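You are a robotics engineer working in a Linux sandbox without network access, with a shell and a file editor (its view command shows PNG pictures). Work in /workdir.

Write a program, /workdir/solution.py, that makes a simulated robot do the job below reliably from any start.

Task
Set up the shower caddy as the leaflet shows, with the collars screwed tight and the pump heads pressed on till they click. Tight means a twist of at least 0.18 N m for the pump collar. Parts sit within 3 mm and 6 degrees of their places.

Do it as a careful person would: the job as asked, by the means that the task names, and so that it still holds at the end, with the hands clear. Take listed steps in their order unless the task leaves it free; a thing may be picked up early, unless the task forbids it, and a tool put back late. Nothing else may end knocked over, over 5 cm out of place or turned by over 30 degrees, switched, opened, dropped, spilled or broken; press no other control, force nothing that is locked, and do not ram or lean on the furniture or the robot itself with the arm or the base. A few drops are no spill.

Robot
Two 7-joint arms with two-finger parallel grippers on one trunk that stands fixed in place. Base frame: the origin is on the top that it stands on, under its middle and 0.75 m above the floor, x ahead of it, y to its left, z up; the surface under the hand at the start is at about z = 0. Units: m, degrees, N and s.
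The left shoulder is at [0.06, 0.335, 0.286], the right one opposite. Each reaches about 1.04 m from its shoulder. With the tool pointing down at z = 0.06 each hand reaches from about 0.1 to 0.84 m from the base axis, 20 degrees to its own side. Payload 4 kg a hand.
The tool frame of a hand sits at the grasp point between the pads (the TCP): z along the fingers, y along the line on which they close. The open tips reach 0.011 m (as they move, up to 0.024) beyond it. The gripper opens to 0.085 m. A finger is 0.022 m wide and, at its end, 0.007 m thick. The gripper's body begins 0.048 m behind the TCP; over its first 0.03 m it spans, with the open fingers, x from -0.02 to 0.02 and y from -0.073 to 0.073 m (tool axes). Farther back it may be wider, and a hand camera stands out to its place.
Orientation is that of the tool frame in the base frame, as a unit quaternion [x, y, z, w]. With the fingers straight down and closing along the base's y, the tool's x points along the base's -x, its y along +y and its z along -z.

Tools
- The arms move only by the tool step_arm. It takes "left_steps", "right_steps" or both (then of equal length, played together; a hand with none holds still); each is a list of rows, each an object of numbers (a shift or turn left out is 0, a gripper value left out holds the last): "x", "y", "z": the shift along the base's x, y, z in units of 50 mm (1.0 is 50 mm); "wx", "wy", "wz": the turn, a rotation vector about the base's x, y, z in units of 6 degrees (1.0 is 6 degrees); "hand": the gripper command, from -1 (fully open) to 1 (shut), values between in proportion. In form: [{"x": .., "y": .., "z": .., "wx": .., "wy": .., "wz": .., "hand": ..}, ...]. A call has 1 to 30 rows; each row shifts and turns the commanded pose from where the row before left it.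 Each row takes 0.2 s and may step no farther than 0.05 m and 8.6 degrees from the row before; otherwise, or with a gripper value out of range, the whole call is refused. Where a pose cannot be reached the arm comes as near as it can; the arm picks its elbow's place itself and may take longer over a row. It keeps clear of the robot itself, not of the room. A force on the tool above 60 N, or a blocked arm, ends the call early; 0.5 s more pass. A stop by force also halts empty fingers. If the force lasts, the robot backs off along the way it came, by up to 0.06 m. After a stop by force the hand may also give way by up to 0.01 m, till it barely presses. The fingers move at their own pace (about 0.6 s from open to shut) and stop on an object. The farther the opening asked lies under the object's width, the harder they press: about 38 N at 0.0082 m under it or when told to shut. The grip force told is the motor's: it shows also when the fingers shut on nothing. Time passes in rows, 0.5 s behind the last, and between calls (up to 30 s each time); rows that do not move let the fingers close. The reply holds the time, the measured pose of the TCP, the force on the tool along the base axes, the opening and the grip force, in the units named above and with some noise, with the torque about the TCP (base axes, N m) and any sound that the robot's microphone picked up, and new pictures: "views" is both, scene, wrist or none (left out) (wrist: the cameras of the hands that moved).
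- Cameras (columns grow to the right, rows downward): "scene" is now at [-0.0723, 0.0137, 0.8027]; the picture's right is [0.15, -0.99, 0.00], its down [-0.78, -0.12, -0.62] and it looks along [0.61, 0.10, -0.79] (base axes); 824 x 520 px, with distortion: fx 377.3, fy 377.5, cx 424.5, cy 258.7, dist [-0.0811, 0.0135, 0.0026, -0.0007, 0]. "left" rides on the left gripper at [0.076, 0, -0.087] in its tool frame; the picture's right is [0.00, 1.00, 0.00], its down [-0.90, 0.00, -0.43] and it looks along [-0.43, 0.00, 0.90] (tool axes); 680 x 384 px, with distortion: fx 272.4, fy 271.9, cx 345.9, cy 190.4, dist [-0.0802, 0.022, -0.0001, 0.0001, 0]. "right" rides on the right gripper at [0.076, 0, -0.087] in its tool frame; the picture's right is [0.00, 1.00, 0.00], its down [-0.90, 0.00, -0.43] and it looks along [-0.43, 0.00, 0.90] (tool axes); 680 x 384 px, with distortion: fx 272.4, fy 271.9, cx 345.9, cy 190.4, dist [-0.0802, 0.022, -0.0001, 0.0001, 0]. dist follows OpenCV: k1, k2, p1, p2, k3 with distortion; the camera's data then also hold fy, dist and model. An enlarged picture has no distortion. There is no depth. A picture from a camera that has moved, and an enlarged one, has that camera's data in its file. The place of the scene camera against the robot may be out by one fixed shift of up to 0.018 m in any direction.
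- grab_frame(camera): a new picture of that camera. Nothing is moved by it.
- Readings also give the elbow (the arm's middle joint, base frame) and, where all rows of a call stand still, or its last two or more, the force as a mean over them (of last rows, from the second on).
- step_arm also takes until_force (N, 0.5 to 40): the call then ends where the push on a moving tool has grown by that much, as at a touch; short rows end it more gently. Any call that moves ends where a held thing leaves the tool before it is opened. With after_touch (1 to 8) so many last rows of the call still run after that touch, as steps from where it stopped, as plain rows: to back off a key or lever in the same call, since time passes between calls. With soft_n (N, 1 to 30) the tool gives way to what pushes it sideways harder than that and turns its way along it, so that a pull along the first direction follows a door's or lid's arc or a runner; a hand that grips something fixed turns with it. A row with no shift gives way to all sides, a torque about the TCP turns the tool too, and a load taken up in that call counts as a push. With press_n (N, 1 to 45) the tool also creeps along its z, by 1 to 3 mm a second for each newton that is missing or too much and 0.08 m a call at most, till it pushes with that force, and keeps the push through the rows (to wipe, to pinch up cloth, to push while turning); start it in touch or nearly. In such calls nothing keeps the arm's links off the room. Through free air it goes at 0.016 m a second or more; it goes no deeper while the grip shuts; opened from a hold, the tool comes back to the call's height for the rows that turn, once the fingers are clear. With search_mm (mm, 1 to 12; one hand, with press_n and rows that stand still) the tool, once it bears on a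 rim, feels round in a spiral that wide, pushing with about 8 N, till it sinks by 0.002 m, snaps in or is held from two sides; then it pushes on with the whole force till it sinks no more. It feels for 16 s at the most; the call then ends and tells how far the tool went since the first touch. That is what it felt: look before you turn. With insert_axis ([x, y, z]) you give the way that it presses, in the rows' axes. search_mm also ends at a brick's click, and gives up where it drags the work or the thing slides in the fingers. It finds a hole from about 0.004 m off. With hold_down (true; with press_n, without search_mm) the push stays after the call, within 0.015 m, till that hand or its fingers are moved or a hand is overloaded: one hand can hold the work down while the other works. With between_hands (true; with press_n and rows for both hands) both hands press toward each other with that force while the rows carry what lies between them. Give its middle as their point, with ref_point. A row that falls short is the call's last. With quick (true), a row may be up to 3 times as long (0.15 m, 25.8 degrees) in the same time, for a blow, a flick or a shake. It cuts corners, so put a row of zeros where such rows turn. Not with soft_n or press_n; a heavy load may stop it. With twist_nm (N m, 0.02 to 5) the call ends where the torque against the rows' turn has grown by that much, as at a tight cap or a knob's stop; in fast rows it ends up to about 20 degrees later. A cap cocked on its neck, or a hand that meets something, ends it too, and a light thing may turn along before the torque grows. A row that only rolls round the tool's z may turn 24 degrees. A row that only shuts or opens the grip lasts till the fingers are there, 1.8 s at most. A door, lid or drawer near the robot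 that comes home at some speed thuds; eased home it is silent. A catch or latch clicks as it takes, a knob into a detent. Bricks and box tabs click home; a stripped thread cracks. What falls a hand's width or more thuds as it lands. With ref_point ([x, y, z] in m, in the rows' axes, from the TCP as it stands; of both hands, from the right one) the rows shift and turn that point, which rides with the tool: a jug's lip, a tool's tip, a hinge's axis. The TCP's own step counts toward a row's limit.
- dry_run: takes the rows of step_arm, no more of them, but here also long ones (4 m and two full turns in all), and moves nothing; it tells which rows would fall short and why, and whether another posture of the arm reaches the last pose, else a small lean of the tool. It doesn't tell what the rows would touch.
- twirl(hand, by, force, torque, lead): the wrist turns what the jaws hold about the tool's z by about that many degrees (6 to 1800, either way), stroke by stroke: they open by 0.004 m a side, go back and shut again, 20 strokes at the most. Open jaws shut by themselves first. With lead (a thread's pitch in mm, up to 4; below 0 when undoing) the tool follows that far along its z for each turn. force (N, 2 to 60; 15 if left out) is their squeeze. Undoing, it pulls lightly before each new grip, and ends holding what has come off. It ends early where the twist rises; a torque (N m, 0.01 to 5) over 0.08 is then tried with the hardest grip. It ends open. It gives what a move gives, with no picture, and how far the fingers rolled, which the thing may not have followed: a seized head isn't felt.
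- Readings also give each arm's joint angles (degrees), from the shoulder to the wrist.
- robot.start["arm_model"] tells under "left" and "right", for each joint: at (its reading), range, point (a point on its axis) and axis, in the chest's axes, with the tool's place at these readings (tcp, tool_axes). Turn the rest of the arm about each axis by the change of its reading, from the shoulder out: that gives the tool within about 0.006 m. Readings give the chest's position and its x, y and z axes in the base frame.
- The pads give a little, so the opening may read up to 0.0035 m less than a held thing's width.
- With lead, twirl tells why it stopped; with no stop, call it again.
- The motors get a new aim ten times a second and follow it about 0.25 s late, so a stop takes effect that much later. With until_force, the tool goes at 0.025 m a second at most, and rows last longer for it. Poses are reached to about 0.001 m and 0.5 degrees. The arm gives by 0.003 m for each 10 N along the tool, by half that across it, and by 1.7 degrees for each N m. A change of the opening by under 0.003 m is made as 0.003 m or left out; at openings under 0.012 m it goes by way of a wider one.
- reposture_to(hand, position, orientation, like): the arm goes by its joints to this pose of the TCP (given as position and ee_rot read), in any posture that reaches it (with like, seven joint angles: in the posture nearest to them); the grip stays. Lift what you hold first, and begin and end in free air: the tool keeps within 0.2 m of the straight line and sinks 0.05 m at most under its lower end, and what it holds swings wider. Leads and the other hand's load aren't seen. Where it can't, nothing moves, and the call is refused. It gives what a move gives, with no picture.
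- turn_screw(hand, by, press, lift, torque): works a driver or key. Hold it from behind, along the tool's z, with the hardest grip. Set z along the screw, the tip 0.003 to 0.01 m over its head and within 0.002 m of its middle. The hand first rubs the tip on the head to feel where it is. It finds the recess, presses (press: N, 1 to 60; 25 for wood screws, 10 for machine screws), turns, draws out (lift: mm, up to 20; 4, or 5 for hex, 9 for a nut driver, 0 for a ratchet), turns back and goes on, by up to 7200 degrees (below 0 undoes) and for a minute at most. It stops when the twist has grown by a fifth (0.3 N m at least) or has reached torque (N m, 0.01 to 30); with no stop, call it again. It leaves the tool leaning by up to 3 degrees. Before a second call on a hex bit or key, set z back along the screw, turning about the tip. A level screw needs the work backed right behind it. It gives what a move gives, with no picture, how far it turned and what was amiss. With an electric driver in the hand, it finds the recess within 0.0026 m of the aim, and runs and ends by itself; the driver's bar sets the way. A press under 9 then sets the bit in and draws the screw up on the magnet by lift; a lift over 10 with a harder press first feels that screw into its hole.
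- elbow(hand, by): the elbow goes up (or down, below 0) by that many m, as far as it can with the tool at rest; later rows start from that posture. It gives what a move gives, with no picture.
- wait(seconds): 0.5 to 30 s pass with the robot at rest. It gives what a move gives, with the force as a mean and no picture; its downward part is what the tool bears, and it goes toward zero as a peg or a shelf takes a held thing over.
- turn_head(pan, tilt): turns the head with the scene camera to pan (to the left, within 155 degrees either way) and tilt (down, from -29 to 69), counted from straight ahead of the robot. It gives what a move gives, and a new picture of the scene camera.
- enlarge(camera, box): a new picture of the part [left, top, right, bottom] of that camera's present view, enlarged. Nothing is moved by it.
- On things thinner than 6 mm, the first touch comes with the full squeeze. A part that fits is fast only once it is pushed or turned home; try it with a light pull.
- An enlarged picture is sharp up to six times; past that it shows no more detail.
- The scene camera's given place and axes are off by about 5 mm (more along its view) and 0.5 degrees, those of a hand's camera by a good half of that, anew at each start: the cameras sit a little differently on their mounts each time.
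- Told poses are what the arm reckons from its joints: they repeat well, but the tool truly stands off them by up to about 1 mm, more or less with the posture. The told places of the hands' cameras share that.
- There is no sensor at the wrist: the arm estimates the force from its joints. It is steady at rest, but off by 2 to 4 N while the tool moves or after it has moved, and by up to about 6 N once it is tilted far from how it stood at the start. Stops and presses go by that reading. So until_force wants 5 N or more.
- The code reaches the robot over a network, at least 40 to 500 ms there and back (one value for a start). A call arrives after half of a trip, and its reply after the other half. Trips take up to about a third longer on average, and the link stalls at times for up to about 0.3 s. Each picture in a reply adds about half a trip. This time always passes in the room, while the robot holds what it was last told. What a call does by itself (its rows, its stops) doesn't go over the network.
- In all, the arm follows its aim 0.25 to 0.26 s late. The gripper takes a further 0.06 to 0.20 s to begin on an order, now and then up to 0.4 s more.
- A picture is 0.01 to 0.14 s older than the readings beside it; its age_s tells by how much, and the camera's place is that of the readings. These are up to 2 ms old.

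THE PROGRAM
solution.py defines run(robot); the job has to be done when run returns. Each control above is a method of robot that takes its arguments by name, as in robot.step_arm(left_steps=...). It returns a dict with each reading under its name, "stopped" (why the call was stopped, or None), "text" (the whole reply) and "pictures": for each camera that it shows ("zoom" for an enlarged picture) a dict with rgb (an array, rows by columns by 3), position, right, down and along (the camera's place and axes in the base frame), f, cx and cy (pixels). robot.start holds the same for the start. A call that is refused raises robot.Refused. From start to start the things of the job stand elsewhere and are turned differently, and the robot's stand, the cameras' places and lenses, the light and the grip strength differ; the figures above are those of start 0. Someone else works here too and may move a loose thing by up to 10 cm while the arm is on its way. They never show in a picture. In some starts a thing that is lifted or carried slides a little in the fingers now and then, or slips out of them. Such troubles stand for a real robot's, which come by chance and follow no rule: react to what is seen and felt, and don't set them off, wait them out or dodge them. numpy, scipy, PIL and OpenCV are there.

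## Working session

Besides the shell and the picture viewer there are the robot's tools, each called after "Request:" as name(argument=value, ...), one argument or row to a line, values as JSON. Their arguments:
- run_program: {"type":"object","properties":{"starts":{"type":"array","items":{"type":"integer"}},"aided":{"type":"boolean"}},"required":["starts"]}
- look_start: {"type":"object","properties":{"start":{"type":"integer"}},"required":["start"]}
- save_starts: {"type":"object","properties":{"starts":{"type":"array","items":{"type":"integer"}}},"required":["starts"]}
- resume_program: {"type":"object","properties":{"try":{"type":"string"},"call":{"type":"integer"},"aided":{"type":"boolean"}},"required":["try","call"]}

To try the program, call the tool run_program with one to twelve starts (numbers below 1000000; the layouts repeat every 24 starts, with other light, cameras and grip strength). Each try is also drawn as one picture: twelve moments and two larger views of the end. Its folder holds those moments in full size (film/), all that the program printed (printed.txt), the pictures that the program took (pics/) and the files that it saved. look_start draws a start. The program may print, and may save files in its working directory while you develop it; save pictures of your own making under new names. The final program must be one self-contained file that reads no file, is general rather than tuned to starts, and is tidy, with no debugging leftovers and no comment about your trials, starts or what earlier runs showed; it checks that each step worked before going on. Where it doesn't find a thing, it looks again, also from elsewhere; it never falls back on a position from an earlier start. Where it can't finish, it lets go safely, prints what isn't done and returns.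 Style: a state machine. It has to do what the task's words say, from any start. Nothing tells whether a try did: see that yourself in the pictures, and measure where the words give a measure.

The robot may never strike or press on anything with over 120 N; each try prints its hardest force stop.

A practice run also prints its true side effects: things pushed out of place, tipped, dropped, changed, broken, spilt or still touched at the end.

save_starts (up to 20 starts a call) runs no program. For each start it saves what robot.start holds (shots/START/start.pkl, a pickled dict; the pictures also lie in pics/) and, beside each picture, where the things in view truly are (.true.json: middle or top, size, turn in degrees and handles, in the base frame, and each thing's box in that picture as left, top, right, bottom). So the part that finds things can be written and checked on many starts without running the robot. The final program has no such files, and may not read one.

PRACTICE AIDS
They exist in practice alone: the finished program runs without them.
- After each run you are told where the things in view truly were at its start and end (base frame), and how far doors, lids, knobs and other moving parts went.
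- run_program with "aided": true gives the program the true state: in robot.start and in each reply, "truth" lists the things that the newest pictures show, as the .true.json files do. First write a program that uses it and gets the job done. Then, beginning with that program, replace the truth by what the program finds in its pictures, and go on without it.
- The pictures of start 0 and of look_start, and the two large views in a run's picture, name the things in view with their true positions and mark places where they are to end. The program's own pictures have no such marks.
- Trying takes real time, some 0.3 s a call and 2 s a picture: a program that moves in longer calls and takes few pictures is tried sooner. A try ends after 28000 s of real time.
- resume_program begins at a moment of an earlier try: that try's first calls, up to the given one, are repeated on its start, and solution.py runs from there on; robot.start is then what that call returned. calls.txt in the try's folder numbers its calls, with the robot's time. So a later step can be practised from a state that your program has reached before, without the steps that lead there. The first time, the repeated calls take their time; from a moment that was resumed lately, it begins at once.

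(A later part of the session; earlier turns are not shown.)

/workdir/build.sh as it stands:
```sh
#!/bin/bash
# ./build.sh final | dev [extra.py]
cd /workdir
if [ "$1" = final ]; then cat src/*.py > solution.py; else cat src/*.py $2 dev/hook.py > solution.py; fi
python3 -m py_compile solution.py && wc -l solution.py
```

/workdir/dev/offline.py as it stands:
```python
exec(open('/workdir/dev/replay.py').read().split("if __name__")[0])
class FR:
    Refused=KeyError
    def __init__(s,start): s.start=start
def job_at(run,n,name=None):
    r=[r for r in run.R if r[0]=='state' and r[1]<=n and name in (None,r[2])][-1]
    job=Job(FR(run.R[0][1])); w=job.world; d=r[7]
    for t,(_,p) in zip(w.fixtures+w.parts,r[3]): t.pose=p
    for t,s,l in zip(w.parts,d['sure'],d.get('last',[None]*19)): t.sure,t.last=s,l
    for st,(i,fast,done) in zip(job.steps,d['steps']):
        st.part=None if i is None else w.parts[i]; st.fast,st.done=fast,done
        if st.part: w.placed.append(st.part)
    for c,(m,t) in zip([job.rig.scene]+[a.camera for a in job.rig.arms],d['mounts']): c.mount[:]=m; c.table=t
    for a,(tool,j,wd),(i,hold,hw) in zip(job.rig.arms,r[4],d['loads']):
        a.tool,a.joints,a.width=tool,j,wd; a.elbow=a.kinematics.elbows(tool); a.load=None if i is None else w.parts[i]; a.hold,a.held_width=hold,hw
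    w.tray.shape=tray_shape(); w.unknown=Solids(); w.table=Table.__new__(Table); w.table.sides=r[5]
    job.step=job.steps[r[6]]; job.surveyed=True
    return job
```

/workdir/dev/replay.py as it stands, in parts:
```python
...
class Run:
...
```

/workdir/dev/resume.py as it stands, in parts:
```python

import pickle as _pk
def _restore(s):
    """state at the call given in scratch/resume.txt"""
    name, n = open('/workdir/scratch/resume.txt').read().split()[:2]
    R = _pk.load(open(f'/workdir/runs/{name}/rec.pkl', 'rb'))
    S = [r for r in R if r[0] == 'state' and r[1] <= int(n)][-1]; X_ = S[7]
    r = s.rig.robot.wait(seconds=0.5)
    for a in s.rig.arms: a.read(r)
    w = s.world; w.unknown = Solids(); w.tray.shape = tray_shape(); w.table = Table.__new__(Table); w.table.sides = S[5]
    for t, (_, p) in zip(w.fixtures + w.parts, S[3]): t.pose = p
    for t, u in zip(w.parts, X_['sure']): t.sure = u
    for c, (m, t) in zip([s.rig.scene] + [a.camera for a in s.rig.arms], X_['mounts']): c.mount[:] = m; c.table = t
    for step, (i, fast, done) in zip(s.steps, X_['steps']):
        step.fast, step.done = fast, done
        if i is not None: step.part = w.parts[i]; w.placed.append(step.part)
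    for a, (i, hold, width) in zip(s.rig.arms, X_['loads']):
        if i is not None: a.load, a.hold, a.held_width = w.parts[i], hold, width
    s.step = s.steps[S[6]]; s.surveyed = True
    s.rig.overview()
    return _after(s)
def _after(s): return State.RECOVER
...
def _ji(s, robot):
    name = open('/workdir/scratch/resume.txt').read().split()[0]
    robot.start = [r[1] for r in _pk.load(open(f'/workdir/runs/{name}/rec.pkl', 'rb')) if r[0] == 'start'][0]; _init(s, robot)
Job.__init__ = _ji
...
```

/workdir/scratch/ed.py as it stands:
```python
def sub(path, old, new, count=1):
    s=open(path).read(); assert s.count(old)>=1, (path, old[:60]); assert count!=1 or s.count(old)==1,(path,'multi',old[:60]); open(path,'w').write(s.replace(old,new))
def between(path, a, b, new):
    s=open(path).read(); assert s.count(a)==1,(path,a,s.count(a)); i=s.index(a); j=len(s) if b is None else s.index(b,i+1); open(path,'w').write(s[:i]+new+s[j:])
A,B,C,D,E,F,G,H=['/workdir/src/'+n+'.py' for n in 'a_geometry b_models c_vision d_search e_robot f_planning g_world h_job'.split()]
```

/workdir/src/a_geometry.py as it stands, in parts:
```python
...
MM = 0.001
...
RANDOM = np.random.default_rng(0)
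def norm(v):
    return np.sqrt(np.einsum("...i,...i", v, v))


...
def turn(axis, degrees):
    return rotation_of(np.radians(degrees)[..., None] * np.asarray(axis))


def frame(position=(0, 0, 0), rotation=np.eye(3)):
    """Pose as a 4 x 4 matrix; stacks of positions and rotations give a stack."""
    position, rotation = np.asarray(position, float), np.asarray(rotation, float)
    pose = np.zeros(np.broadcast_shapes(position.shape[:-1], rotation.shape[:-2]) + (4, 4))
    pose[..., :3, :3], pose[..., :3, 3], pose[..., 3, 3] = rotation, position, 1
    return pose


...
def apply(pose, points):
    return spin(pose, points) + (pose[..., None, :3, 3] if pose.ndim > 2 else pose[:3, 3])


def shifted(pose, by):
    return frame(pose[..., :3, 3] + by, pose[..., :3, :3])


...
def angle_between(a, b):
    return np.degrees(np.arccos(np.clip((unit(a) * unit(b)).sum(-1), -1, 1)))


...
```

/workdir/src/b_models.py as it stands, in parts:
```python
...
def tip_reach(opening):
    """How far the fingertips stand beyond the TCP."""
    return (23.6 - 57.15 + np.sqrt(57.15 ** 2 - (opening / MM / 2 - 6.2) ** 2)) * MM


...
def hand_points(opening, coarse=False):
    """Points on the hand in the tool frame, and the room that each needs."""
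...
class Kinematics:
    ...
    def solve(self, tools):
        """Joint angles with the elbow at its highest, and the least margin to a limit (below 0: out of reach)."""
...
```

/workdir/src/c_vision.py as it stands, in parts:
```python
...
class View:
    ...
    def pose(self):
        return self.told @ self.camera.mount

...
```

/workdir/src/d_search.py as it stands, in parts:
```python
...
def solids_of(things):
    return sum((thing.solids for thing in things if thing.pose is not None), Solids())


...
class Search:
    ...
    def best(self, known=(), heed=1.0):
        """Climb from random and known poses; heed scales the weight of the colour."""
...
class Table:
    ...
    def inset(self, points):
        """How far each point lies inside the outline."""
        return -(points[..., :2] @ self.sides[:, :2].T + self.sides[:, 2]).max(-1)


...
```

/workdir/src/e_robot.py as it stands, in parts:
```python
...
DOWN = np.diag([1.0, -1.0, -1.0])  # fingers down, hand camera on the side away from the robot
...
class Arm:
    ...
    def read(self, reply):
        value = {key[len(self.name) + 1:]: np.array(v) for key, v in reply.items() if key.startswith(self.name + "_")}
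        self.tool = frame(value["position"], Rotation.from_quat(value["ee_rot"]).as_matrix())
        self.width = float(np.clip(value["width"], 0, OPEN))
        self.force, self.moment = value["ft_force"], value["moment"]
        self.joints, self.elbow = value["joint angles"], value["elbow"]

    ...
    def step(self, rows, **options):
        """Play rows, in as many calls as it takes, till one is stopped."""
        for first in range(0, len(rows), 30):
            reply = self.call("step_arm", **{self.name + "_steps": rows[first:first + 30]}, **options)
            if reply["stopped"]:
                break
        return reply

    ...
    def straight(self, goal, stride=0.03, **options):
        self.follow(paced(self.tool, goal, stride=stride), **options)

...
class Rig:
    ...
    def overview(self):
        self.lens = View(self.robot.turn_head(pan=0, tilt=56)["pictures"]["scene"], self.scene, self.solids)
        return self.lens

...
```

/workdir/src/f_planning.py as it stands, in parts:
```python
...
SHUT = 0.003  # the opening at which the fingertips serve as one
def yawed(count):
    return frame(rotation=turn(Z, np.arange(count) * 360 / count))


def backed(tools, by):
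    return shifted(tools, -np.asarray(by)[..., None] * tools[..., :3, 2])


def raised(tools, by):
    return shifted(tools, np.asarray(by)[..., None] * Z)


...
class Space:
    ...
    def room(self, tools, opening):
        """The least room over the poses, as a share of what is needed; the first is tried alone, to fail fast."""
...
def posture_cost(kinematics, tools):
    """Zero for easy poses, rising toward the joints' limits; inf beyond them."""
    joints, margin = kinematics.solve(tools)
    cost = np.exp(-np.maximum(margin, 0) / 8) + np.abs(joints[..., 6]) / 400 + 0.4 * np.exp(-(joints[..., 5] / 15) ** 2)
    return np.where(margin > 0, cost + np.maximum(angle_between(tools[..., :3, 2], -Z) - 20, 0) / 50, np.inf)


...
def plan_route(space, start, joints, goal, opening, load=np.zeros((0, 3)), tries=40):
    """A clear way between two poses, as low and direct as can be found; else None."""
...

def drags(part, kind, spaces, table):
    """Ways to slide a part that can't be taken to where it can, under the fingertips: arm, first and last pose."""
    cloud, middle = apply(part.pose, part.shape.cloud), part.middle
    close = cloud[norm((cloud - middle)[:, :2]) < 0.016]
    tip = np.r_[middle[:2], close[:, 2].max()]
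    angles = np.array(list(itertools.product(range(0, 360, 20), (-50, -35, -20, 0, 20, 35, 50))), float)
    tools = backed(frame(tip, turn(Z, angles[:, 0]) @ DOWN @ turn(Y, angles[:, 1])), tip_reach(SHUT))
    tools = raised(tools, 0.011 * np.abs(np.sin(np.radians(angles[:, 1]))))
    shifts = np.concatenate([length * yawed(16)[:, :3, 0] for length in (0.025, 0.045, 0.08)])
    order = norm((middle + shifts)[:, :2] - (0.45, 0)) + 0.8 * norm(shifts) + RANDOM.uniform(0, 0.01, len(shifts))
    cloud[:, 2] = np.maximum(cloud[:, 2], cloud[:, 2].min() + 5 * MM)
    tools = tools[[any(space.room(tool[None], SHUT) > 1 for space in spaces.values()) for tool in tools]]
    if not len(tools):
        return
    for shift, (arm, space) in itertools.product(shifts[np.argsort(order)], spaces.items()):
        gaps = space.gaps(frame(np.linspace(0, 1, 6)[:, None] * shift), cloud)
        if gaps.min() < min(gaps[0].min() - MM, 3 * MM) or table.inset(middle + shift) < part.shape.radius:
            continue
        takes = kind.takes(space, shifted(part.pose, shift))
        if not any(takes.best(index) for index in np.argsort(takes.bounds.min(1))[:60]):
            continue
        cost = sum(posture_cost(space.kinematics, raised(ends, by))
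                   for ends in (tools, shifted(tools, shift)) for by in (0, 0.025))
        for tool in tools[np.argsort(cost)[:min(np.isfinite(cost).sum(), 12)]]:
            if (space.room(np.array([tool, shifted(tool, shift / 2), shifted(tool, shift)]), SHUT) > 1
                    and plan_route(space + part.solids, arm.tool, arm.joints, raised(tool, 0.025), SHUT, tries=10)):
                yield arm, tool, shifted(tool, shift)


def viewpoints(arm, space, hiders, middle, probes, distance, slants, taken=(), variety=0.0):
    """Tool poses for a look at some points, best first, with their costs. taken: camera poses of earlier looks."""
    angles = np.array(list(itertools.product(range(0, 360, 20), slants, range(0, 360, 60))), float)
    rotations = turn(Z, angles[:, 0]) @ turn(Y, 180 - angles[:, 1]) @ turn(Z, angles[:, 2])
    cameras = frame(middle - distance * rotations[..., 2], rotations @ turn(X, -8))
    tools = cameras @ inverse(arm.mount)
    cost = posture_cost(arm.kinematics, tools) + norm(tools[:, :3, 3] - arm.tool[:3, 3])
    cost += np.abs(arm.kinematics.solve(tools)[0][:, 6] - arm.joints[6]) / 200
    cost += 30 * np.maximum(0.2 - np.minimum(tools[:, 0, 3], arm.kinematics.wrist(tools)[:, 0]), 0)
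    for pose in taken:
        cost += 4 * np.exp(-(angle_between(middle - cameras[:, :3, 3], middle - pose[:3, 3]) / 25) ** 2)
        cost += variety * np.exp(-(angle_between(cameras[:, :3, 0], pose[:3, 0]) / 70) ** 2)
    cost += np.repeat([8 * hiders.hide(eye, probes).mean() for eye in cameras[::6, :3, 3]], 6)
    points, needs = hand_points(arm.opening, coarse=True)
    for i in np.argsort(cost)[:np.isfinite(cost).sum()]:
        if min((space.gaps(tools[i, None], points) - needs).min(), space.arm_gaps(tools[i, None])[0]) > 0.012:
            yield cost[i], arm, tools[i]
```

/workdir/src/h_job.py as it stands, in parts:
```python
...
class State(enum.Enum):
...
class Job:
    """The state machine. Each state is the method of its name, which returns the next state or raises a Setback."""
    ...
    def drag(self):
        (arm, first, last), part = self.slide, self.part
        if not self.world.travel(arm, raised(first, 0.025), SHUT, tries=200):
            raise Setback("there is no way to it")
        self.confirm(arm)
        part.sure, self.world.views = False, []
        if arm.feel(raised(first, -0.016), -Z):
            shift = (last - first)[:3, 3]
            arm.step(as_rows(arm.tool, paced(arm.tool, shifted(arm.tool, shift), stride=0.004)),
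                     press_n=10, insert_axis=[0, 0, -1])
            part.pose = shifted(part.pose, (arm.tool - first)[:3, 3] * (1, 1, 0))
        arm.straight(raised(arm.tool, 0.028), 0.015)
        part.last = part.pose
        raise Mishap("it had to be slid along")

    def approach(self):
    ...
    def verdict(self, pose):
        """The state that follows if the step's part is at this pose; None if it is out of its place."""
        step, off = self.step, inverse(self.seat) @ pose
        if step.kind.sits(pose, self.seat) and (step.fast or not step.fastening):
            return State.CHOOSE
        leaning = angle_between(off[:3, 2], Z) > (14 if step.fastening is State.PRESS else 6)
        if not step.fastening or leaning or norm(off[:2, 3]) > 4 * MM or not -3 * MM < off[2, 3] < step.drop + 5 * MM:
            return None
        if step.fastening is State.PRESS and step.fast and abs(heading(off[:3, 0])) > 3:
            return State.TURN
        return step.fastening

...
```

```bash
cd /workdir/scratch; python3 - <<'E'
from ed import *
between(F,'def drags(','def viewpoints(','''def drags(part, kind, spaces, table):
    """Ways to slide a part that can't be taken to where it can, under the fingertips: arm, first and last pose."""
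    cloud, middle = apply(part.pose, part.shape.cloud), part.middle
    top = np.r_[middle[:2], cloud[norm((cloud - middle)[:, :2]) < 0.016, 2].max()]
    yaws, leans = np.array(list(itertools.product(range(0, 360, 10), (-50, -35, -20, 0, 20, 35, 50))), float).T
    tools = backed(frame(top + 5 * MM * Z, turn(Z, yaws) @ DOWN @ turn(Y, leans)), tip_reach(SHUT) - 5 * MM)
    tools = shifted(tools, 6 * MM * np.sign(leans)[:, None] * tools[:, :3, 0])  # the pads' lower corners bear
    tools = {arm: tools[[space.room(tool[None], SHUT) > 1 for tool in tools]] for arm, space in spaces.items()}
    shifts = np.concatenate([length * yawed(16)[:, :3, 0] for length in (0.025, 0.045, 0.08)])
    order = norm((middle + shifts)[:, :2] - (0.45, 0)) + 0.8 * norm(shifts) + RANDOM.uniform(0, 0.01, len(shifts))
    cloud[:, 2] = np.maximum(cloud[:, 2], cloud[:, 2].min() + 5 * MM)
    for enough, shift, (arm, space) in itertools.product((10, 1), shifts[np.argsort(order)], spaces.items()):
        way = np.linspace(0, 1, 6)[:, None] * shift
        gaps = space.gaps(frame(way), cloud)
        if gaps.min() < min(gaps[0].min() - MM, 3 * MM) or table.inset(middle + shift) < part.shape.radius:
            continue
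        cost = sum(posture_cost(space.kinematics, raised(shifted(tools[arm], end), by))
                   for end in way[::5] for by in (0, 0.025))
        fitting = [tool for tool in tools[arm][np.argsort(cost)[:min(np.isfinite(cost).sum(), 16)]]
                   if space.room(shifted(tool, way[::-2]), SHUT) > 1]
        takes = kind.takes(space, shifted(part.pose, shift))
        if fitting and sum(bool(takes.best(index)) for index in np.argsort(takes.bounds.min(1))[:120]) >= enough:
            for tool in fitting:
                if plan_route(space + part.solids, arm.tool, arm.joints, raised(tool, 0.025), SHUT):
                    yield arm, tool, shifted(tool, shift)


''')
sub(H,'''        leaning = angle_between(off[:3, 2], Z) > (14 if step.fastening is State.PRESS else 6)
        if not step.fastening or leaning or norm(off[:2, 3]) > 4 * MM or not -3 * MM < off[2, 3] < step.drop + 5 * MM:
''','''        leaning = angle_between(off[:3, 2], Z) > (35 if step.fastening is State.PRESS else 6)
        if not step.fastening or leaning or norm(off[:2, 3]) > 4 * MM or not -3 * MM < off[2, 3] < step.drop + 5 * MM:
''')
E
cd ..; export OMP_NUM_THREADS=1 OPENBLAS_NUM_THREADS=1; cat > scratch/p9.py <<'E'
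exec(open('/workdir/dev/offline.py').read())
run=Run(sys.argv[1]); job=job_at(run,int(sys.argv[2]),'plan')
for a in job.rig.arms: a.tool=a.home; a.joints=a.kinematics.solve(a.home)[0]
part=[p for p in job.loose_parts if p.name==job.step.kind.name][0]; kind=job.step.kind
w=job.world
spaces={a:w.space(a,part) for a in job.rig.arms}
t=time.time()
for arm,a,b in itertools.islice(drags(part,kind,spaces,w.table),2):
    print(arm.name,a.round(3),(b-a)[:3,3].round(3),time.time()-t)
    pts=apply(a,hand_points(SHUT)[0]); lo=pts[pts[:,2]<pts[:,2].min()+0.0005]; print('lowest',lo.mean(0).round(4),part.middle)
E
time python3 scratch/p9.py 034_start81 385; grep -l "STATE drag" runs/*/log.txt
```

```text
runs/016_start0/log.txt
runs/016_start8/log.txt
runs/019_start11/log.txt
runs/019_start14/log.txt
runs/019_start16/log.txt
runs/020_start0/log.txt
runs/020_start12/log.txt
runs/020_start15/log.txt
runs/020_start5/log.txt
runs/020_start7/log.txt
runs/021_start14/log.txt
runs/021_start16/log.txt
runs/023_start24/log.txt
runs/024_start53/log.txt
runs/024_start71/log.txt
runs/029_start72/log.txt
runs/030_start87/log.txt
real	0m6.328s
user	0m6.134s
sys	0m0.192s
```

```bash
cd /workdir; export OMP_NUM_THREADS=1 OPENBLAS_NUM_THREADS=1; cat > scratch/p10.py <<'E'
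exec(open('/workdir/dev/offline.py').read())
run=Run(sys.argv[1]); job=job_at(run,int(sys.argv[2]),'plan')
for a in job.rig.arms: a.tool=a.home; a.joints=a.kinematics.solve(a.home)[0]
part=[p for p in job.loose_parts if p.name==job.step.kind.name][0]; kind=job.step.kind
w=job.world
cloud, middle = apply(part.pose, part.shape.cloud), part.middle
top=np.r_[middle[:2],0.0185]
yaws, leans = np.array(list(itertools.product(range(0, 360, 5), (-70,-60,-50, -35, -20, 0, 20, 35, 50,60,70))), float).T
tools = backed(frame(top + 5 * MM * Z, turn(Z, yaws) @ DOWN @ turn(Y, leans)), tip_reach(SHUT) - 5 * MM)
tools = shifted(tools, 6 * MM * np.sign(leans)[:, None] * tools[:, :3, 0])
arm=job.rig.arms[0]
sp=w.space(arm,part)
r=np.array([sp.room(t[None],SHUT) for t in tools]); c=posture_cost(arm.kinematics,tools)
pts,needs=hand_points(SHUT)
for i in np.argsort(-r)[:14]:
    p=apply(tools[i],pts); lo=p[p[:,2]<p[:,2].min()+0.0005].mean(0)
    g=sp.gaps(tools[i][None],pts)[0]/needs; 
    print(yaws[i],leans[i],round(r[i],2),round(c[i],1),((lo-top)*1000).round(1),(pts[g.argmin()]*1000).round(),(p[g.argmin()]*1000).round(),[round(sp.room(shifted(tools[i],L*Y)[None],SHUT),2) for L in (0.02,0.045,0.08)],[posture_cost(arm.kinematics,shifted(tools[i],L*Y)[None]).round(1)[0] for L in (0.02,0.045,0.08)], np.isfinite(c[i]) and bool(plan_route(sp+part.solids,arm.tool,arm.joints,raised(tools[i],0.025),SHUT)))
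E
time python3 scratch/p10.py 034_start81 385 | sed 's/np.float64//g'
```

```text
265.0 50.0 2.02 inf [0.2 2.  0.2] [ 14.  63. -69.] [272. 248.  95.] [(2.32), (0.31), (3.1)] [(inf), (inf), (inf)] False
270.0 70.0 1.63 2.3 [  0.  112.9  -2.9] [-14.  63. -69.] [267. 273.  46.] [(1.56), (2.09), (2.09)] [(inf), (inf), (inf)] True
85.0 -50.0 1.48 0.9 [0.2 2.  0.2] [  30.   46. -132.] [388. 314. 102.] [(2.32), (0.31), (2.62)] [(0.9), (0.8), (0.8)] True
265.0 60.0 1.46 inf [ 0.1  1.2 -0.1] [  30.  -46. -132.] [386. 296. 130.] [(1.64), (0.28), (3.08)] [(inf), (inf), (inf)] False
260.0 50.0 1.28 inf [0.4 2.  0.2] [ -30.  -45. -100.] [394. 285.  81.] [(1.17), (-0.6), (2.0)] [(inf), (inf), (inf)] False
265.0 70.0 1.27 inf [  9.8 112.5  -2.9] [  43.  -46. -132.] [388. 308. 121.] [(0.72), (0.95), (2.09)] [(inf), (inf), (inf)] False
270.0 60.0 1.23 2.2 [ 0.   1.2 -0.1] [ 14.  63. -69.] [267. 254.  85.] [(1.67), (1.57), (3.08)] [(inf), (inf), (inf)] True
260.0 60.0 0.84 inf [ 0.2  1.1 -0.1] [ -30.  -45. -100.] [395. 293.  62.] [(1.17), (-0.74), (3.08)] [(inf), (inf), (inf)] False
80.0 -50.0 0.76 0.8 [0.4 2.  0.2] [  30.   46. -132.] [399. 309. 102.] [(1.17), (-0.6), (2.0)] [(0.8), (0.7), (0.7)] True
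70.0 -20.0 0.57 0.4 [-0.2 -0.4 -0.2] [  7.  63. -69.] [401. 195. 105.] [(0.57), (0.57), (0.57)] [(0.5), (0.4), (0.4)] True
80.0 -35.0 0.57 0.7 [-0.3 -1.7  0.1] [-14.  63. -69.] [399. 210. 107.] [(0.56), (0.56), (0.26)] [(0.7), (0.7), (0.6)] True
260.0 35.0 0.57 1.1 [-0.3 -1.7  0.1] [ 14. -63. -69.] [399. 210. 107.] [(0.56), (0.56), (0.26)] [(1.1), (1.2), (1.3)] True
255.0 50.0 0.55 inf [0.5 2.  0.2] [ -12.  -37. -134.] [397. 295. 117.] [(0.07), (-0.08), (0.53)] [(inf), (inf), (inf)] False
260.0 70.0 0.54 inf [ 19.6 111.2  -2.9] [  43.  -46. -132.] [398. 303. 121.] [(0.76), (-0.47), (2.09)] [(inf), (inf), (inf)] False
real	0m6.214s
user	0m6.128s
sys	0m0.077s
```

```bash
cd /workdir/scratch; python3 - <<'E'
from ed import *
sub(F,'''    yaws, leans = np.array(list(itertools.product(range(0, 360, 10), (-50, -35, -20, 0, 20, 35, 50))), float).T
''','''    yaws, leans = np.array(list(itertools.product(range(0, 360, 4), (-55, -45, -35, -20, 0, 20, 35, 45, 55))), float).T
''')
sub(F,'''        fitting = [tool for tool in tools[arm][np.argsort(cost)[:min(np.isfinite(cost).sum(), 16)]]
                   if space.room(shifted(tool, way[::-2]), SHUT) > 1]
''','''        fitting = [tool for tool in tools[arm][np.argsort(cost)[:min(np.isfinite(cost).sum(), 40)]]
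                   if space.room(shifted(tool, way[:0:-1]), SHUT) > 1]
''')
sub(F,'''            for tool in fitting:
''','''            for tool in fitting[:12]:
''')
E
cd ..; export OMP_NUM_THREADS=1 OPENBLAS_NUM_THREADS=1; time python3 scratch/p9.py 034_start81 385; time python3 scratch/p9.py 034_start105 420; grep -n -B1 "STATE drag" runs/030_start87/log.txt runs/029_start72/log.txt runs/024_start53/log.txt | cut -c1-150
```

```text
left [[ 0.074  0.995 -0.074  0.332]
 [ 0.703 -0.105 -0.703  0.197]
 [-0.707  0.    -0.707  0.041]
 [ 0.     0.     0.     1.   ]] [-0.031  0.074  0.   ] 6.206651926040649
lowest [0.331 0.188 0.019] [0.331 0.188 0.009]
left [[ 0.06   0.995 -0.086  0.332]
 [ 0.57  -0.105 -0.815  0.2  ]
 [-0.819  0.    -0.574  0.039]
 [ 0.     0.     0.     1.   ]] [-0.031  0.074  0.   ] 6.262412071228027
lowest [0.345 0.323 0.008] [0.331 0.188 0.009]
left [[ 0.06   0.995 -0.086  0.333]
 [ 0.57  -0.105 -0.815  0.2  ]
 [-0.819  0.    -0.574  0.039]
 [ 0.     0.     0.     1.   ]] [-0.017  0.042  0.   ] 9.243858337402344
lowest [0.346 0.323 0.008] [0.332 0.188 0.009]
left [[ 0.025  0.999 -0.025  0.332]
 [ 0.707 -0.035 -0.707  0.197]
 [-0.707  0.    -0.707  0.041]
 [ 0.     0.     0.     1.   ]] [-0.017  0.042  0.   ] 9.266529083251953
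lowest [0.332 0.188 0.019] [0.332 0.188 0.009]
runs/030_start87/log.txt-332-[432 1174s]   sight dish #[431, 432] d[-0.2, -0.2, 0.3] r[-0.1, 0.0, 0.3] p0.87 (0.87:1.6/0.00:0.0) c0.76 TRUE[0.8, -0.5,
runs/030_start87/log.txt:333:[432 1174s] STATE drag
--
runs/029_start72/log.txt-78-[88 234s]   sight purple bottle #[87, 88] d[0.2, 0.5, 0.1] r[-0.0, -0.5, -0.1] p0.75 (0.70:1.0/0.79:1.0) c0.73 TRUE[-0.1, 
runs/029_start72/log.txt:79:[88 234s] STATE drag
--
runs/024_start53/log.txt-341-[462 1206s]   SOUGHT head True 107s
runs/024_start53/log.txt:342:[462 1206s] STATE drag
real	0m11.958s
user	0m11.633s
sys	0m0.324s

real	0m14.996s
user	0m14.694s
sys	0m0.296s
```

```bash
cd /workdir; export OMP_NUM_THREADS=1 OPENBLAS_NUM_THREADS=1; grep -A6 "STATE drag" runs/030_start87/log.txt runs/029_start72/log.txt | cut -c1-190; python3 scratch/p9.py 030_start87 432 | grep -v "^ \["; python3 scratch/p9.py 029_start72 88
```

```text
runs/030_start87/log.txt:[432 1174s] STATE drag
runs/030_start87/log.txt-[437 1188s]   sight grid #[436, 437] d[-0.2, -0.6, 0.1] r[-0.0, 0.2, -0.1] p0.80 (0.71:1.0/0.87:1.1) c0.65 TRUE[0.7, 0.2, 0.4] t0 y179.0
runs/030_start87/log.txt-[438 1192s]     step_arm right {'until_force': 6} stopped in row 10 (right hand): FORCE as the tool got F [-1.2, -0.8, -0.6] w 0.002
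runs/030_start87/log.txt-[438 1192s]   feel met=True tool [832.9, -164.0, 53.5] y20.1 t160.1 part  F[-1.2, -0.8, -0.6]
runs/030_start87/log.txt-[440 1199s]     step_arm right {} stopped in row 4 (right hand): the held thing left the tool; the commanded pose is now the measured one F [-0.4, 1.8, -4.3] w 0.002
runs/030_start87/log.txt-[440 1199s] SETBACK grid in drag : the right arm was stopped: stopped in row 4 (right hand): the held thing left the tool; the commanded pose is now the measured one
runs/030_start87/log.txt-[440 1199s] STATE recover
--
runs/029_start72/log.txt:[88 234s] STATE drag
runs/029_start72/log.txt-[93 249s]   sight orange bottle #[92, 93] d[-0.6, 0.3, 0.0] r[-0.1, 0.0, -0.1] p0.84 (0.80:0.5/0.85:1.0) c0.60 TRUE[0.4, 0.6, -0.0] t90 y-45.0
runs/029_start72/log.txt-[94 255s]     step_arm right {'until_force': 6} stopped in row 11 (right hand): FORCE as the tool got F [-0.1, 0.0, 3.0] w 0.002
runs/029_start72/log.txt-[94 255s]   feel met=True tool [793.5, -487.4, 76.4] y-20.2 t159.8 part  F[-0.1, 0.0, 3.0]
runs/029_start72/log.txt-[96 259s]     step_arm right {} stopped in row 4 (right hand): the held thing left the tool; the commanded pose is now the measured one F [-0.8, 0.2, 1.7] w 0.002
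runs/029_start72/log.txt-[96 259s] SETBACK orange bottle in drag : the right arm was stopped: stopped in row 4 (right hand): the held thing left the tool; the commanded pose is now the measu
runs/029_start72/log.txt-[96 259s] STATE recover
right [[ 0.919  0.208  0.335  0.84 ]
lowest [ 0.841 -0.162  0.027] [ 0.84  -0.162  0.019]
right [[ 0.931  0.139  0.339  0.84 ]
lowest [ 0.841 -0.162  0.027] [ 0.84  -0.162  0.019]
right [[ 0.919 -0.208  0.335  0.8  ]
 [-0.195 -0.978 -0.071 -0.49 ]
 [ 0.342  0.    -0.94   0.074]
 [ 0.     0.     0.     1.   ]] [0.01  0.023 0.   ] 1.9670279026031494
lowest [ 0.801 -0.49   0.05 ] [ 0.8   -0.49   0.025]
right [[ 0.931 -0.139  0.339  0.8  ]
 [-0.131 -0.99  -0.048 -0.49 ]
 [ 0.342  0.    -0.94   0.074]
 [ 0.     0.     0.     1.   ]] [0.01  0.023 0.   ] 1.980273723602295
lowest [ 0.801 -0.49   0.05 ] [ 0.8   -0.49   0.025]
```

```bash
cd /workdir/scratch; python3 - <<'E'
from ed import *
sub(H,'''        arm.straight(raised(arm.tool, 0.028), 0.015)
        part.last = part.pose
''','''        part.last = part.pose
        arm.straight(raised(arm.tool, 0.028), 0.015)
''')
R='/workdir/dev/resume.py'
sub(R,'''    name, n = open('/workdir/scratch/resume.txt').read().split()[:2]
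''','''    name, n = _WHICH[:2]
''')
sub(R,'''    name = open('/workdir/scratch/resume.txt').read().split()[0]
''','''    _WHICH[:] = min((l.split() for l in open('/workdir/scratch/resume.txt')), key=lambda l: abs(float(l[2]) - robot.start['t'])); name = _WHICH[0]
''')
sub(R,'import pickle as _pk\n','import pickle as _pk\n_WHICH = []\n')
sub(R,"    s.rig.overview()\n","    for t, u in zip(w.parts, X_['last']): t.last = u\n    w.first_view = s.rig.overview(); w.first_view.robot += solids_of(w.parts)\n")
E
cd ..; sed -n '385,387p' runs/034_start81/calls.txt | cut -c1-100; sed -n '307,309p' runs/034_start103/calls.txt | cut -c1-100; head -3 runs/034_start103/calls.txt | cut -c1-100
printf "034_start81 385 930\n034_start103 307 934.9\n" > scratch/resume.txt; cat dev/stop.py
cat > dev/stop2.py <<'E'


_choose = Job.choose
def _ch(s):
    n = sum(t.done for t in s.steps); s.n0 = getattr(s, 'n0', n)
    return State.DONE if n > s.n0 else _choose(s)
Job.choose = _ch
E
```

```text
385 959.5 s step_arm
386 979.9 s step_arm
387 980.0 s enlarge
307 936.8 s enlarge
308 941.0 s step_arm
309 941.4 s enlarge
1 4.6 s step_arm
2 6.8 s step_arm
3 14.4 s reposture_to


def _stop(s):
    for a in s.rig.arms: s.world.park(a)
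    return State.DONE
Job.choose = _stop
```

```bash
cd /workdir; printf "034_start81 385 959.5\n034_start103 307 936.8\n" > scratch/resume.txt; cat src/*.py dev/resume.py dev/stop2.py dev/hook.py > solution.py; cd scratch && python3 -c "import runpy; runpy.run_path('../solution.py')" && echo ok
```

```text
ok
```

Request:
resume_program(
  try="034_start103",
  call=307,
  aided=true,
)

```text
start 103: the program ran to its end; ended at 960 s after 12 calls; force stops 0; side effects: none; picture: runs/035_start103/film.png
truly, at the start (base frame, m): shower caddy middle [0.483, -0.065, 0.015], turned -38.0 degrees; refill bottle middle [0.405, -0.37, 0.068], turned 90.0 degrees; pump tube middle [0.4, 0.199, 0.084], turned 88.0 degrees; name plate middle [0.48, -0.295, 0.021], turned 90.0 degrees; refill bottle middle [0.405, -0.295, 0.068], turned 90.0 degrees; pump tube middle [0.403, 0.274, 0.084], turned 88.0 degrees; name plate middle [0.48, -0.445, 0.021], turned 90.0 degrees; refill bottle middle [0.367, -0.467, 0.068], turned 18.0 degrees; pump tube middle [0.406, 0.349, 0.084], turned 88.0 degrees; name plate middle [0.48, -0.37, 0.021], turned 90.0 degrees; drip dish middle [0.556, -0.491, 0.022], turned 76.0 degrees; soap grid middle [0.57, -0.365, 0.02], turned 90.0 degrees; olive soap middle [0.547, -0.277, 0.023], turned -144.0 degrees; hand brush middle [0.611, 0.332, 0.054], turned -141.0 degrees; pump collar middle [0.611, 0.22, 0.019], turned -32.0 degrees; pump head middle [0.536, 0.194, 0.032], turned 88.0 degrees
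truly, at the end (base frame, m): shower caddy middle [0.483, -0.065, 0.015], turned -38.0 degrees; refill bottle middle [0.392, 0.026, 0.064], turned -128.0 degrees; pump tube middle [0.391, 0.026, 0.086], turned 83.0 degrees; name plate middle [0.48, -0.295, 0.021], turned 90.0 degrees; refill bottle middle [0.451, -0.02, 0.064], turned 53.0 degrees; pump tube middle [0.451, -0.02, 0.086], turned 71.0 degrees; name plate middle [0.48, -0.445, 0.021], turned 90.0 degrees; refill bottle middle [0.51, -0.066, 0.064], turned -37.0 degrees; pump tube middle [0.51, -0.066, 0.086], turned 54.0 degrees; name plate middle [0.48, -0.37, 0.021], turned 90.0 degrees; drip dish middle [0.556, -0.491, 0.022], turned 76.0 degrees; soap grid middle [0.57, -0.365, 0.02], turned 90.0 degrees; olive soap middle [0.547, -0.277, 0.023], turned -144.0 degrees; hand brush middle [0.611, 0.332, 0.054], turned -141.0 degrees; pump collar middle [0.392, 0.026, 0.115], turned -20.0 degrees; pump head middle [0.385, 0.018, 0.155], turned -38.0 degrees
not done: head, head, teal plate, purple plate, orange plate, dish, grid, soap, brush
```

Request:
resume_program(
  try="034_start81",
  call=385,
  aided=true,
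)

```text
start 81: the program ran to its end; ended at 1186 s after 56 calls; force stops 0; side effects: none; picture: runs/036_start81/film.png
truly, at the start (base frame, m): shower caddy middle [0.481, -0.153, 0.015], turned 59.0 degrees; refill bottle middle [0.607, -0.424, 0.068], turned -137.0 degrees; pump tube middle [0.422, 0.114, 0.084], turned 83.0 degrees; name plate middle [0.481, -0.395, 0.021], turned 88.0 degrees; refill bottle middle [0.406, -0.392, 0.068], turned 88.0 degrees; pump tube middle [0.422, 0.189, 0.084], turned 96.0 degrees; name plate middle [0.476, -0.545, 0.021], turned 88.0 degrees; refill bottle middle [0.395, -0.573, 0.068], turned 119.0 degrees; pump tube middle [0.422, 0.264, 0.084], turned 101.0 degrees; name plate middle [0.479, -0.47, 0.021], turned 88.0 degrees; drip dish middle [0.543, -0.592, 0.022], turned 176.0 degrees; soap grid middle [0.626, -0.517, 0.02], turned 172.0 degrees; olive soap middle [0.525, -0.386, 0.023], turned 176.0 degrees; hand brush middle [0.473, 0.167, 0.021], turned 5.0 degrees; pump collar middle [0.616, 0.29, 0.019], turned -33.0 degrees; pump head middle [0.558, 0.112, 0.032], turned 81.0 degrees
truly, at the end (base frame, m): shower caddy middle [0.48, -0.154, 0.015], turned 59.0 degrees; refill bottle middle [0.401, -0.256, 0.064], turned -120.0 degrees; pump tube middle [0.401, -0.256, 0.086], turned 54.0 degrees; name plate middle [0.481, -0.395, 0.021], turned 88.0 degrees; refill bottle middle [0.44, -0.192, 0.064], turned 149.0 degrees; pump tube middle [0.44, -0.191, 0.086], turned 54.0 degrees; name plate middle [0.476, -0.545, 0.021], turned 88.0 degrees; refill bottle middle [0.478, -0.127, 0.064], turned -120.0 degrees; pump tube middle [0.478, -0.128, 0.086], turned 59.0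 degrees; name plate middle [0.479, -0.47, 0.021], turned 88.0 degrees; drip dish middle [0.543, -0.593, 0.022], turned 176.0 degrees; soap grid middle [0.626, -0.517, 0.02], turned 172.0 degrees; olive soap middle [0.525, -0.386, 0.023], turned 176.0 degrees; hand brush middle [0.473, 0.167, 0.021], turned 12.0 degrees; pump collar middle [0.401, -0.256, 0.115], turned -102.0 degrees; pump head middle [0.558, 0.112, 0.032], turned 81.0 degrees
collar: there is no way to it from where the arms stood
collar: the left arm was stopped: stopped in row 3 (left hand): the held thing left the tool; the commanded pose is now the measured one
not done: head, head, head, teal plate, purple plate, orange plate, dish, grid, soap, brush
```

```bash
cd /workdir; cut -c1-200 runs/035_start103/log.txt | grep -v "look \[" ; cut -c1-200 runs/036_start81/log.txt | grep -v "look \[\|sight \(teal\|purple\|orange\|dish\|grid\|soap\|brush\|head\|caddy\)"
```

```text
[0 0s] STATE survey
[2 943s] STATE recover
[4 943s]   sight head #[3, 4] d[0.6, -0.5, -0.7] r[-11.2, 8.7, 1.6] p0.73 (0.72:1.7/0.62:0.3) c0.06 TRUE[-0.3, 0.9, 0.7] t16 y-38.0
[4 943s] STATE press
[6 950s]     step_arm right {'until_force': 6} stopped in row 9 (right hand): FORCE as the tool got F [1.3, -1.5, 1.3] w 0.0029
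[6 950s]   feel met=True tool [391.5, 26.3, 194.5] y52.0 t179.7 part  F[1.3, -1.5, 1.3]
[7 953s]     step_arm right {'press_n': 30, 'insert_axis': [-0.08725959308565699, -0.09489415159074605, -0.9916556173432378]} heard: snap F [-3.5, -4.4, 30.1] w 0.0
[7 953s]   push (30, 2) {} tool [390.9, 26.1, 188.4] y52.1 t179.1 part  F[-3.5, -4.4, 30.1]
[8 956s]   push (2, 1.8, 0.18) {} tool [391.1, 26.3, 188.7] y52.1 t180.0 part  F[-0.1, -1.4, 2.4]
[9 957s]     step_arm right {} stopped in row 4 (right hand): the held thing left the tool; the commanded pose is now the measured one F [0.9, -0.3, 0.7] w 0.0021
[12 959s]   sight head #[11, 12] d[-0.3, -0.7, -0.0] r[0.7, -0.7, -0.3] p0.78 (0.73:1.5/0.80:1.4) c0.38 TRUE[0.7, 1.2, 1.0] t2 y-38.0
[12 959s] END real 1485 cpu 5 MB 250
[0 0s] STATE survey
[2 966s] STATE recover
[7 972s]   note collar [331.1, 188.0, 0.0] y-151.9 t0.0 p0.61 c0.78 s2.07
[7 972s]   SOUGHT collar True 8s
[8 994s] SETBACK collar in plan : there is no way to it from where the arms stood
[8 994s] STATE recover
[8 994s] STATE drag
[12 1021s]   sight collar #[11, 12] d[0.5, 2.0, 0.2] r[-0.3, 0.1, -0.0] p0.62 (0.62:1.4/0.00:0.0) c0.25
[13 1024s]     step_arm left {'until_force': 6} stopped in row 11 (left hand): FORCE as the tool got F [-0.8, 0.6, 0.9] w 0.0004
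[13 1024s]   feel met=True tool [332.0, 199.8, 36.6] y84.3 t124.8 part  F[-0.8, 0.6, 0.9]
[15 1030s]     step_arm left {} stopped in row 3 (left hand): the held thing left the tool; the commanded pose is now the measured one F [-0.1, 1.7, -0.8] w 0.002
[15 1030s] SETBACK collar in drag : the left arm was stopped: stopped in row 3 (left hand): the held thing left the tool; the commanded pose is now the measured one
[15 1030s] STATE recover
[15 1030s] STATE take_stock
[19 1034s]   sight tube #[17, 18, 19] d[-0.4, 0.5, -0.3] r[-0.2, -0.8, -0.0] p0.67 (0.67:1.2/0.00:0.0/0.00:0.0) c0.51 TRUE[0.4, 0.2, -0.0] t0 y66.0
[19 1034s]   sight collar #[17, 18, 19] d[0.1, 0.0, -0.8] r[0.6, 1.5, 0.0] p0.63 (0.63:1.3/0.00:0.0/0.61:1.3) c-0.10 TRUE[-0.2, 0.3, 1.0] t0 y-102.0
[19 1034s]   sight collar #[17, 18, 19] d[0.3, 0.1, -1.0] r[0.5, 1.6, -0.0] p0.71 (0.69:1.3/0.00:0.0/0.70:1.3) c-0.10
[26 1045s]   note collar [302.2, 262.4, -0.0] y-31.1 t0.0 p0.63 c0.92 s2.54
[26 1045s]   SOUGHT collar True 12s
[26 1045s] == collar right cost 2.0 lean 13 w 34 open 0.05/0.05 from [302.2, 262.4, -0.0] y-31.1 t0.0 cpu 2s real 1367s
[33 1062s]   sight collar #[32, 33] d[-0.1, -0.3, -0.0] r[-0.1, 0.0, 0.0] p0.57 (0.57:1.6/0.00:0.0) c0.64
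[34 1065s]   feel met=False tool [304.6, 264.5, 26.4] y43.7 t166.5 part  F[-2.5, -1.3, 0.0]
[35 1067s]   grip 0 w=0.034
[40 1074s]   held collar #[39, 40] firm p0.63 loose p0.64 [-0.2, 0.1, 0.3] [-1.3, 0.7, -0.1] firm (0.61:1.2/0.61:1.0)
[41 1077s]   feel met=False tool [482.1, -126.2, 185.1] y28.7 t166.5 part [478.5, -128.2, 157.7] y-46.3 t0.2 F[-4.0, -0.5, 1.2]
[42 1080s]   feel met=False tool [481.7, -125.7, 141.6] y29.2 t166.5 part [478.1, -127.7, 114.2] y-45.8 t0.3 F[-4.2, -1.6, 5.4]
[43 1082s]   grip 0.05 w=0.05
[46 1083s]   sight collar #[45, 46] d[-0.3, -0.2, -0.5] r[-0.2, 0.0, -0.0] p0.68 (0.66:1.3/0.66:1.2) c0.14
[46 1083s] STATE tighten
[48 1089s]   feel met=False tool [478.5, -127.7, 138.0] y29.0 t179.8 part  F[-0.9, 0.9, 0.5]
[49 1139s]     twirl right {'by': 720, 'force': 20, 'torque': 0.33, 'lead': 3} fingers rolled: 720.0|strokes: 5 F [-1.8, 1.5, -1.0] w 0.0508
[50 1140s]   grip 0.05 w=0.0508
[52 1182s]     twirl right {'by': 720, 'force': 20, 'torque': 0.33, 'lead': 3} fingers rolled: 352.0|strokes: 4|stopped: the twist at the wrist rose to the torque asked for F [-0.6, -0.3, -0.9] w 0.05
[53 1183s]   grip 0.05 w=0.0508
[56 1185s]   sight collar #[55, 56] d[-0.5, -0.2, -0.1] r[-0.5, 1.8, -0.0] p0.71 (0.66:1.3/0.73:1.2) c-0.10
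[56 1185s] END real 1644 cpu 51 MB 325
```

```bash
cd /workdir; grep -h SETBACK runs/0{24,29,30,31,34}_*/log.txt | sed 's/^\[[^]]*\] SETBACK //; s/stopped in row [0-9]* ([a-z]* hand)//; s/the \(left\|right\) arm/the arm/; s/\(teal\|purple\|orange\) //' | cut -c1-100 | sort | uniq -c | sort -rn; ls -d runs/0{24,29,30,31,34}_* | wc -l; grep -c "not where it was" runs/0*/log.txt | grep -v ":0"
```

```text
     22 bottle in survey : the tub is not to be seen
     14 collar in plan : there is no way to it from where the arms stood
     13 head in check : it does not sit in its place
     13 grid in plan : there is no way to move it
     12 collar in plan : there is no way to move it
     11 soap in centre : it is off the middle
      6 collar in grasp : the fingers met something on the way
      5 head in align : the part that it goes on is not in its place
      4 head in plan : there is no way to move it
      4 head in lower : it does not go in
      4 bottle in survey : the tray is not to be seen
      3 head in carry : the arm was stopped: : the held thing left the tool; the commanded pose is now the m
      2 soap in approach : it is not where it was
      2 head in find : it is not to be found
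      2 head in drag : it had to be slid along
      2 collar in carry : the arm was stopped: : the held thing left the tool; the commanded pose is now the
      2 collar in approach : it is not where it was
      1 tube in carry : the arm was stopped: : the held thing left the tool; the commanded pose is now the m
      1 plate in set_down : it had to be put down
      1 plate in plan : there is no way to move it
      1 plate in plan : there is no way to it from where the arms stood
      1 plate in grasp : the fingers missed it
      1 plate in check : it does not sit in its place
      1 plate in carry : the arm was stopped: : the held thing left the tool; the commanded pose is now the 
      1 head in take_stock : the arm was stopped: : the held thing left the tool; the commanded pose is now 
      1 head in set_down : it had to be put down
      1 head in plan : there is no way to it from where the arms stood
      1 grid in lower : it has slipped out of the fingers
      1 grid in drag : the arm was stopped: : the held thing left the tool; the commanded pose is now the me
      1 collar in carry : there is no way to carry it
      1 brush in carry : the arm was stopped: : the held thing left the tool; the commanded pose is now the 
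      1 bottle in drag : the arm was stopped: : the held thing left the tool; the commanded pose is now the 
      1 bottle in carry : the arm was stopped: : the held thing left the tool; the commanded pose is now the
      1 bottle in approach : it is not where it was
35
runs/016_start13/log.txt:1
runs/016_start8/log.txt:1
runs/017_start22/log.txt:12
runs/017_start3/log.txt:10
runs/017_start6/log.txt:1
runs/018_start13/log.txt:1
runs/019_start11/log.txt:2
runs/019_start14/log.txt:1
runs/019_start3/log.txt:2
runs/020_start1/log.txt:1
runs/020_start12/log.txt:2
runs/020_start5/log.txt:2
runs/020_start7/log.txt:1
runs/021_start6/log.txt:1
runs/023_start24/log.txt:1
runs/023_start28/log.txt:1
runs/023_start29/log.txt:1
runs/023_start45/log.txt:1
runs/023_start47/log.txt:4
runs/029_start58/log.txt:1
runs/029_start66/log.txt:1
runs/030_start61/log.txt:1
runs/030_start87/log.txt:1
runs/031_start88/log.txt:1
```

```bash
cd /workdir; ./build.sh final; cat > dev/unused.py <<'E'
import ast,collections,re
src=open('/workdir/solution.py').read(); t=ast.parse(src)
loads=collections.Counter(); defs=[]
for n in ast.walk(t):
    if isinstance(n,ast.Name):
        if isinstance(n.ctx,ast.Load): loads[n.id]+=1
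        else: defs.append((n.id,n.lineno))
    elif isinstance(n,ast.Attribute):
        if isinstance(n.ctx,ast.Load): loads[n.attr]+=1
        else: defs.append((n.attr,n.lineno))
    elif isinstance(n,(ast.FunctionDef,ast.ClassDef)): defs.append((n.name,n.lineno))
    elif isinstance(n,(ast.Import,ast.ImportFrom)):
        for a in n.names: defs.append(((a.asname or a.name).split('.')[0],n.lineno))
print('unused:',sorted({(d,l) for d,l in defs if not loads[d] and not loads[d.upper()] and not d.startswith('_')}))
for f in ast.walk(t):
    if isinstance(f,ast.FunctionDef):
        L={n.id for n in ast.walk(f) if isinstance(n,ast.Name) and isinstance(n.ctx,ast.Load)}|{n.target.id for n in ast.walk(f) if isinstance(n,ast.AugAssign) and isinstance(n.target,ast.Name)}
        S={n.id for n in ast.walk(f) if isinstance(n,ast.Name) and isinstance(n.ctx,ast.Store)}|{a.arg for a in f.args.args}
        u=S-L-{'_','self'}
        if u: print(f.name,f.lineno,u)
print('long',[(i+1,len(l)) for i,l in enumerate(src.split('\n')) if len(l)>125])
E
python3 dev/unused.py; sed -n 1,160p src/a_geometry.py
```

```text
2877 solution.py
unused: [('moment', 1303)]
match_edges 734 {'depth'}
long [(399, 131)]
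import contextlib
import enum
import functools
import heapq
import itertools
from dataclasses import dataclass, field, replace

import cv2
import numpy as np
from scipy.spatial import ConvexHull
from scipy.spatial.transform import Rotation


# ----------------------------------------------------------------- geometry

MM = 0.001
X, Y, Z = np.eye(3)
RANDOM = np.random.default_rng(0)


def norm(v):
    return np.sqrt(np.einsum("...i,...i", v, v))


def unit(v):
    return v / np.maximum(norm(v), 1e-12)[..., None]


def thinned(rows, count):
    return rows[RANDOM.permutation(len(rows))[:count]].astype(np.float32)


def rotation_of(vector):
    """Rotation matrix, or a stack of them, from rotation vectors."""
    return Rotation.from_rotvec(vector.reshape(-1, 3)).as_matrix().reshape(vector.shape + (3,))


def turn(axis, degrees):
    return rotation_of(np.radians(degrees)[..., None] * np.asarray(axis))


def frame(position=(0, 0, 0), rotation=np.eye(3)):
    """Pose as a 4 x 4 matrix; stacks of positions and rotations give a stack."""
    position, rotation = np.asarray(position, float), np.asarray(rotation, float)
    pose = np.zeros(np.broadcast_shapes(position.shape[:-1], rotation.shape[:-2]) + (4, 4))
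    pose[..., :3, :3], pose[..., :3, 3], pose[..., 3, 3] = rotation, position, 1
    return pose


def at(x=0.0, y=0.0, z=0.0, yaw=0.0):
    """Pose from millimetres and degrees."""
    return frame(np.array([x, y, z]) * MM, turn(Z, yaw))


def inverse(pose):
    back = np.swapaxes(pose[..., :3, :3], -1, -2)
    return frame(-(back @ pose[..., :3, 3:])[..., 0], back)


def spin(pose, vectors):
    return vectors @ np.swapaxes(pose[..., :3, :3], -1, -2)


def apply(pose, points):
    return spin(pose, points) + (pose[..., None, :3, 3] if pose.ndim > 2 else pose[:3, 3])


def shifted(pose, by):
    return frame(pose[..., :3, 3] + by, pose[..., :3, :3])


def nudged(pose, twist):
    """The pose shifted by twist[:3] and turned about its origin by twist[3:], in base axes."""
    return frame(pose[..., :3, 3] + twist[..., :3], rotation_of(twist[..., 3:]) @ pose[..., :3, :3])


def difference(to, start):
    """The twist that nudges start onto to."""
    rotation = Rotation.from_matrix(to[:3, :3] @ start[:3, :3].T)
    return np.r_[to[:3, 3] - start[:3, 3], rotation.as_rotvec()]


def angle_between(a, b):
    return np.degrees(np.arccos(np.clip((unit(a) * unit(b)).sum(-1), -1, 1)))


def heading(vector):
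    return np.degrees(np.arctan2(vector[..., 1], vector[..., 0]))


def wrapped(degrees):
    return (degrees + 180) % 360 - 180


def spaced(low, high, step):
    """Middles of equal cells, none longer than step."""
    count = max(1, int(np.ceil((high - low) / step - 1e-6)))
    return low + (np.arange(count) + 0.5) * (high - low) / count


class Solids:
    """A set of boxes and cylinders (about their z) for ray casting and clearance."""

    def __init__(self, poses=(), halves=(), rounds=()):
        self.poses = np.reshape(poses, (-1, 4, 4)).astype(float)
        self.halves = np.reshape(halves, (-1, 3)).astype(float)
        self.rounds = np.array(rounds, bool)

    def __add__(self, other):
        return Solids(np.concatenate([self.poses, other.poses]),
                      np.concatenate([self.halves, other.halves]),
                      np.concatenate([self.rounds, other.rounds]))

    def __len__(self):
        return len(self.poses)

    def moved(self, pose):
        return Solids(pose @ self.poses, self.halves, self.rounds)

    def grown(self, by):
        return Solids(self.poses, np.maximum(self.halves + by, 1e-5), self.rounds)

    def only(self, keep):
        return Solids(self.poses[keep], self.halves[keep], self.rounds[keep])

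    def local(self, points):
        """The points in each solid's own axes, as three arrays of solids by points."""
        back = np.moveaxis(inverse(self.poses)[:, :3], 1, 0).astype(np.float32)
        return back[..., :3] @ points.T.astype(np.float32) + back[..., 3:]

    def distances(self, points):
        """Signed distances, solids by points."""
        out = np.abs(self.local(points))
        out[0, self.rounds] = np.hypot(*out[:2, self.rounds])
        out -= self.halves.T[..., None]
        out[1, self.rounds] = -1
        return np.sqrt(np.square(np.maximum(out, 0)).sum(0)) + np.minimum(out.max(0), 0)

    def near(self, points, reach):
        """Those that may come within reach of the points."""
        middle = (points.min(0) + points.max(0)) / 2
        return self.only(self.distances(middle[None])[:, 0] < norm(points - middle).max() + reach)

    def entries(self, eye, points):
        """Fraction of the way from eye to each point at which each solid is entered (inf: missed)."""
        start, halves = self.local(eye[None]), self.halves.T[..., None].astype(np.float32)
        way = self.local(points) - start
        way[np.abs(way) < 1e-9] = 1e-9
        middle, half = -start / way, halves / np.abs(way)
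        s, w = start[:2, self.rounds], way[:2, self.rounds]
        speed = (w * w).sum(0)
        gap = halves[0, self.rounds] ** 2 - (s[0] * w[1] - s[1] * w[0]) ** 2 / speed
        middle[0, self.rounds] = -(s * w).sum(0) / speed
        half[0, self.rounds] = np.sign(gap) * np.sqrt(np.abs(gap) / speed)
        enter, leave = (middle - half).max(0), (middle + half).min(0)
        return np.where((enter < leave) & (enter > 0), enter, np.inf)

    def hide(self, eye, points):
        return (self.entries(eye, points) < 1).any(0)
```

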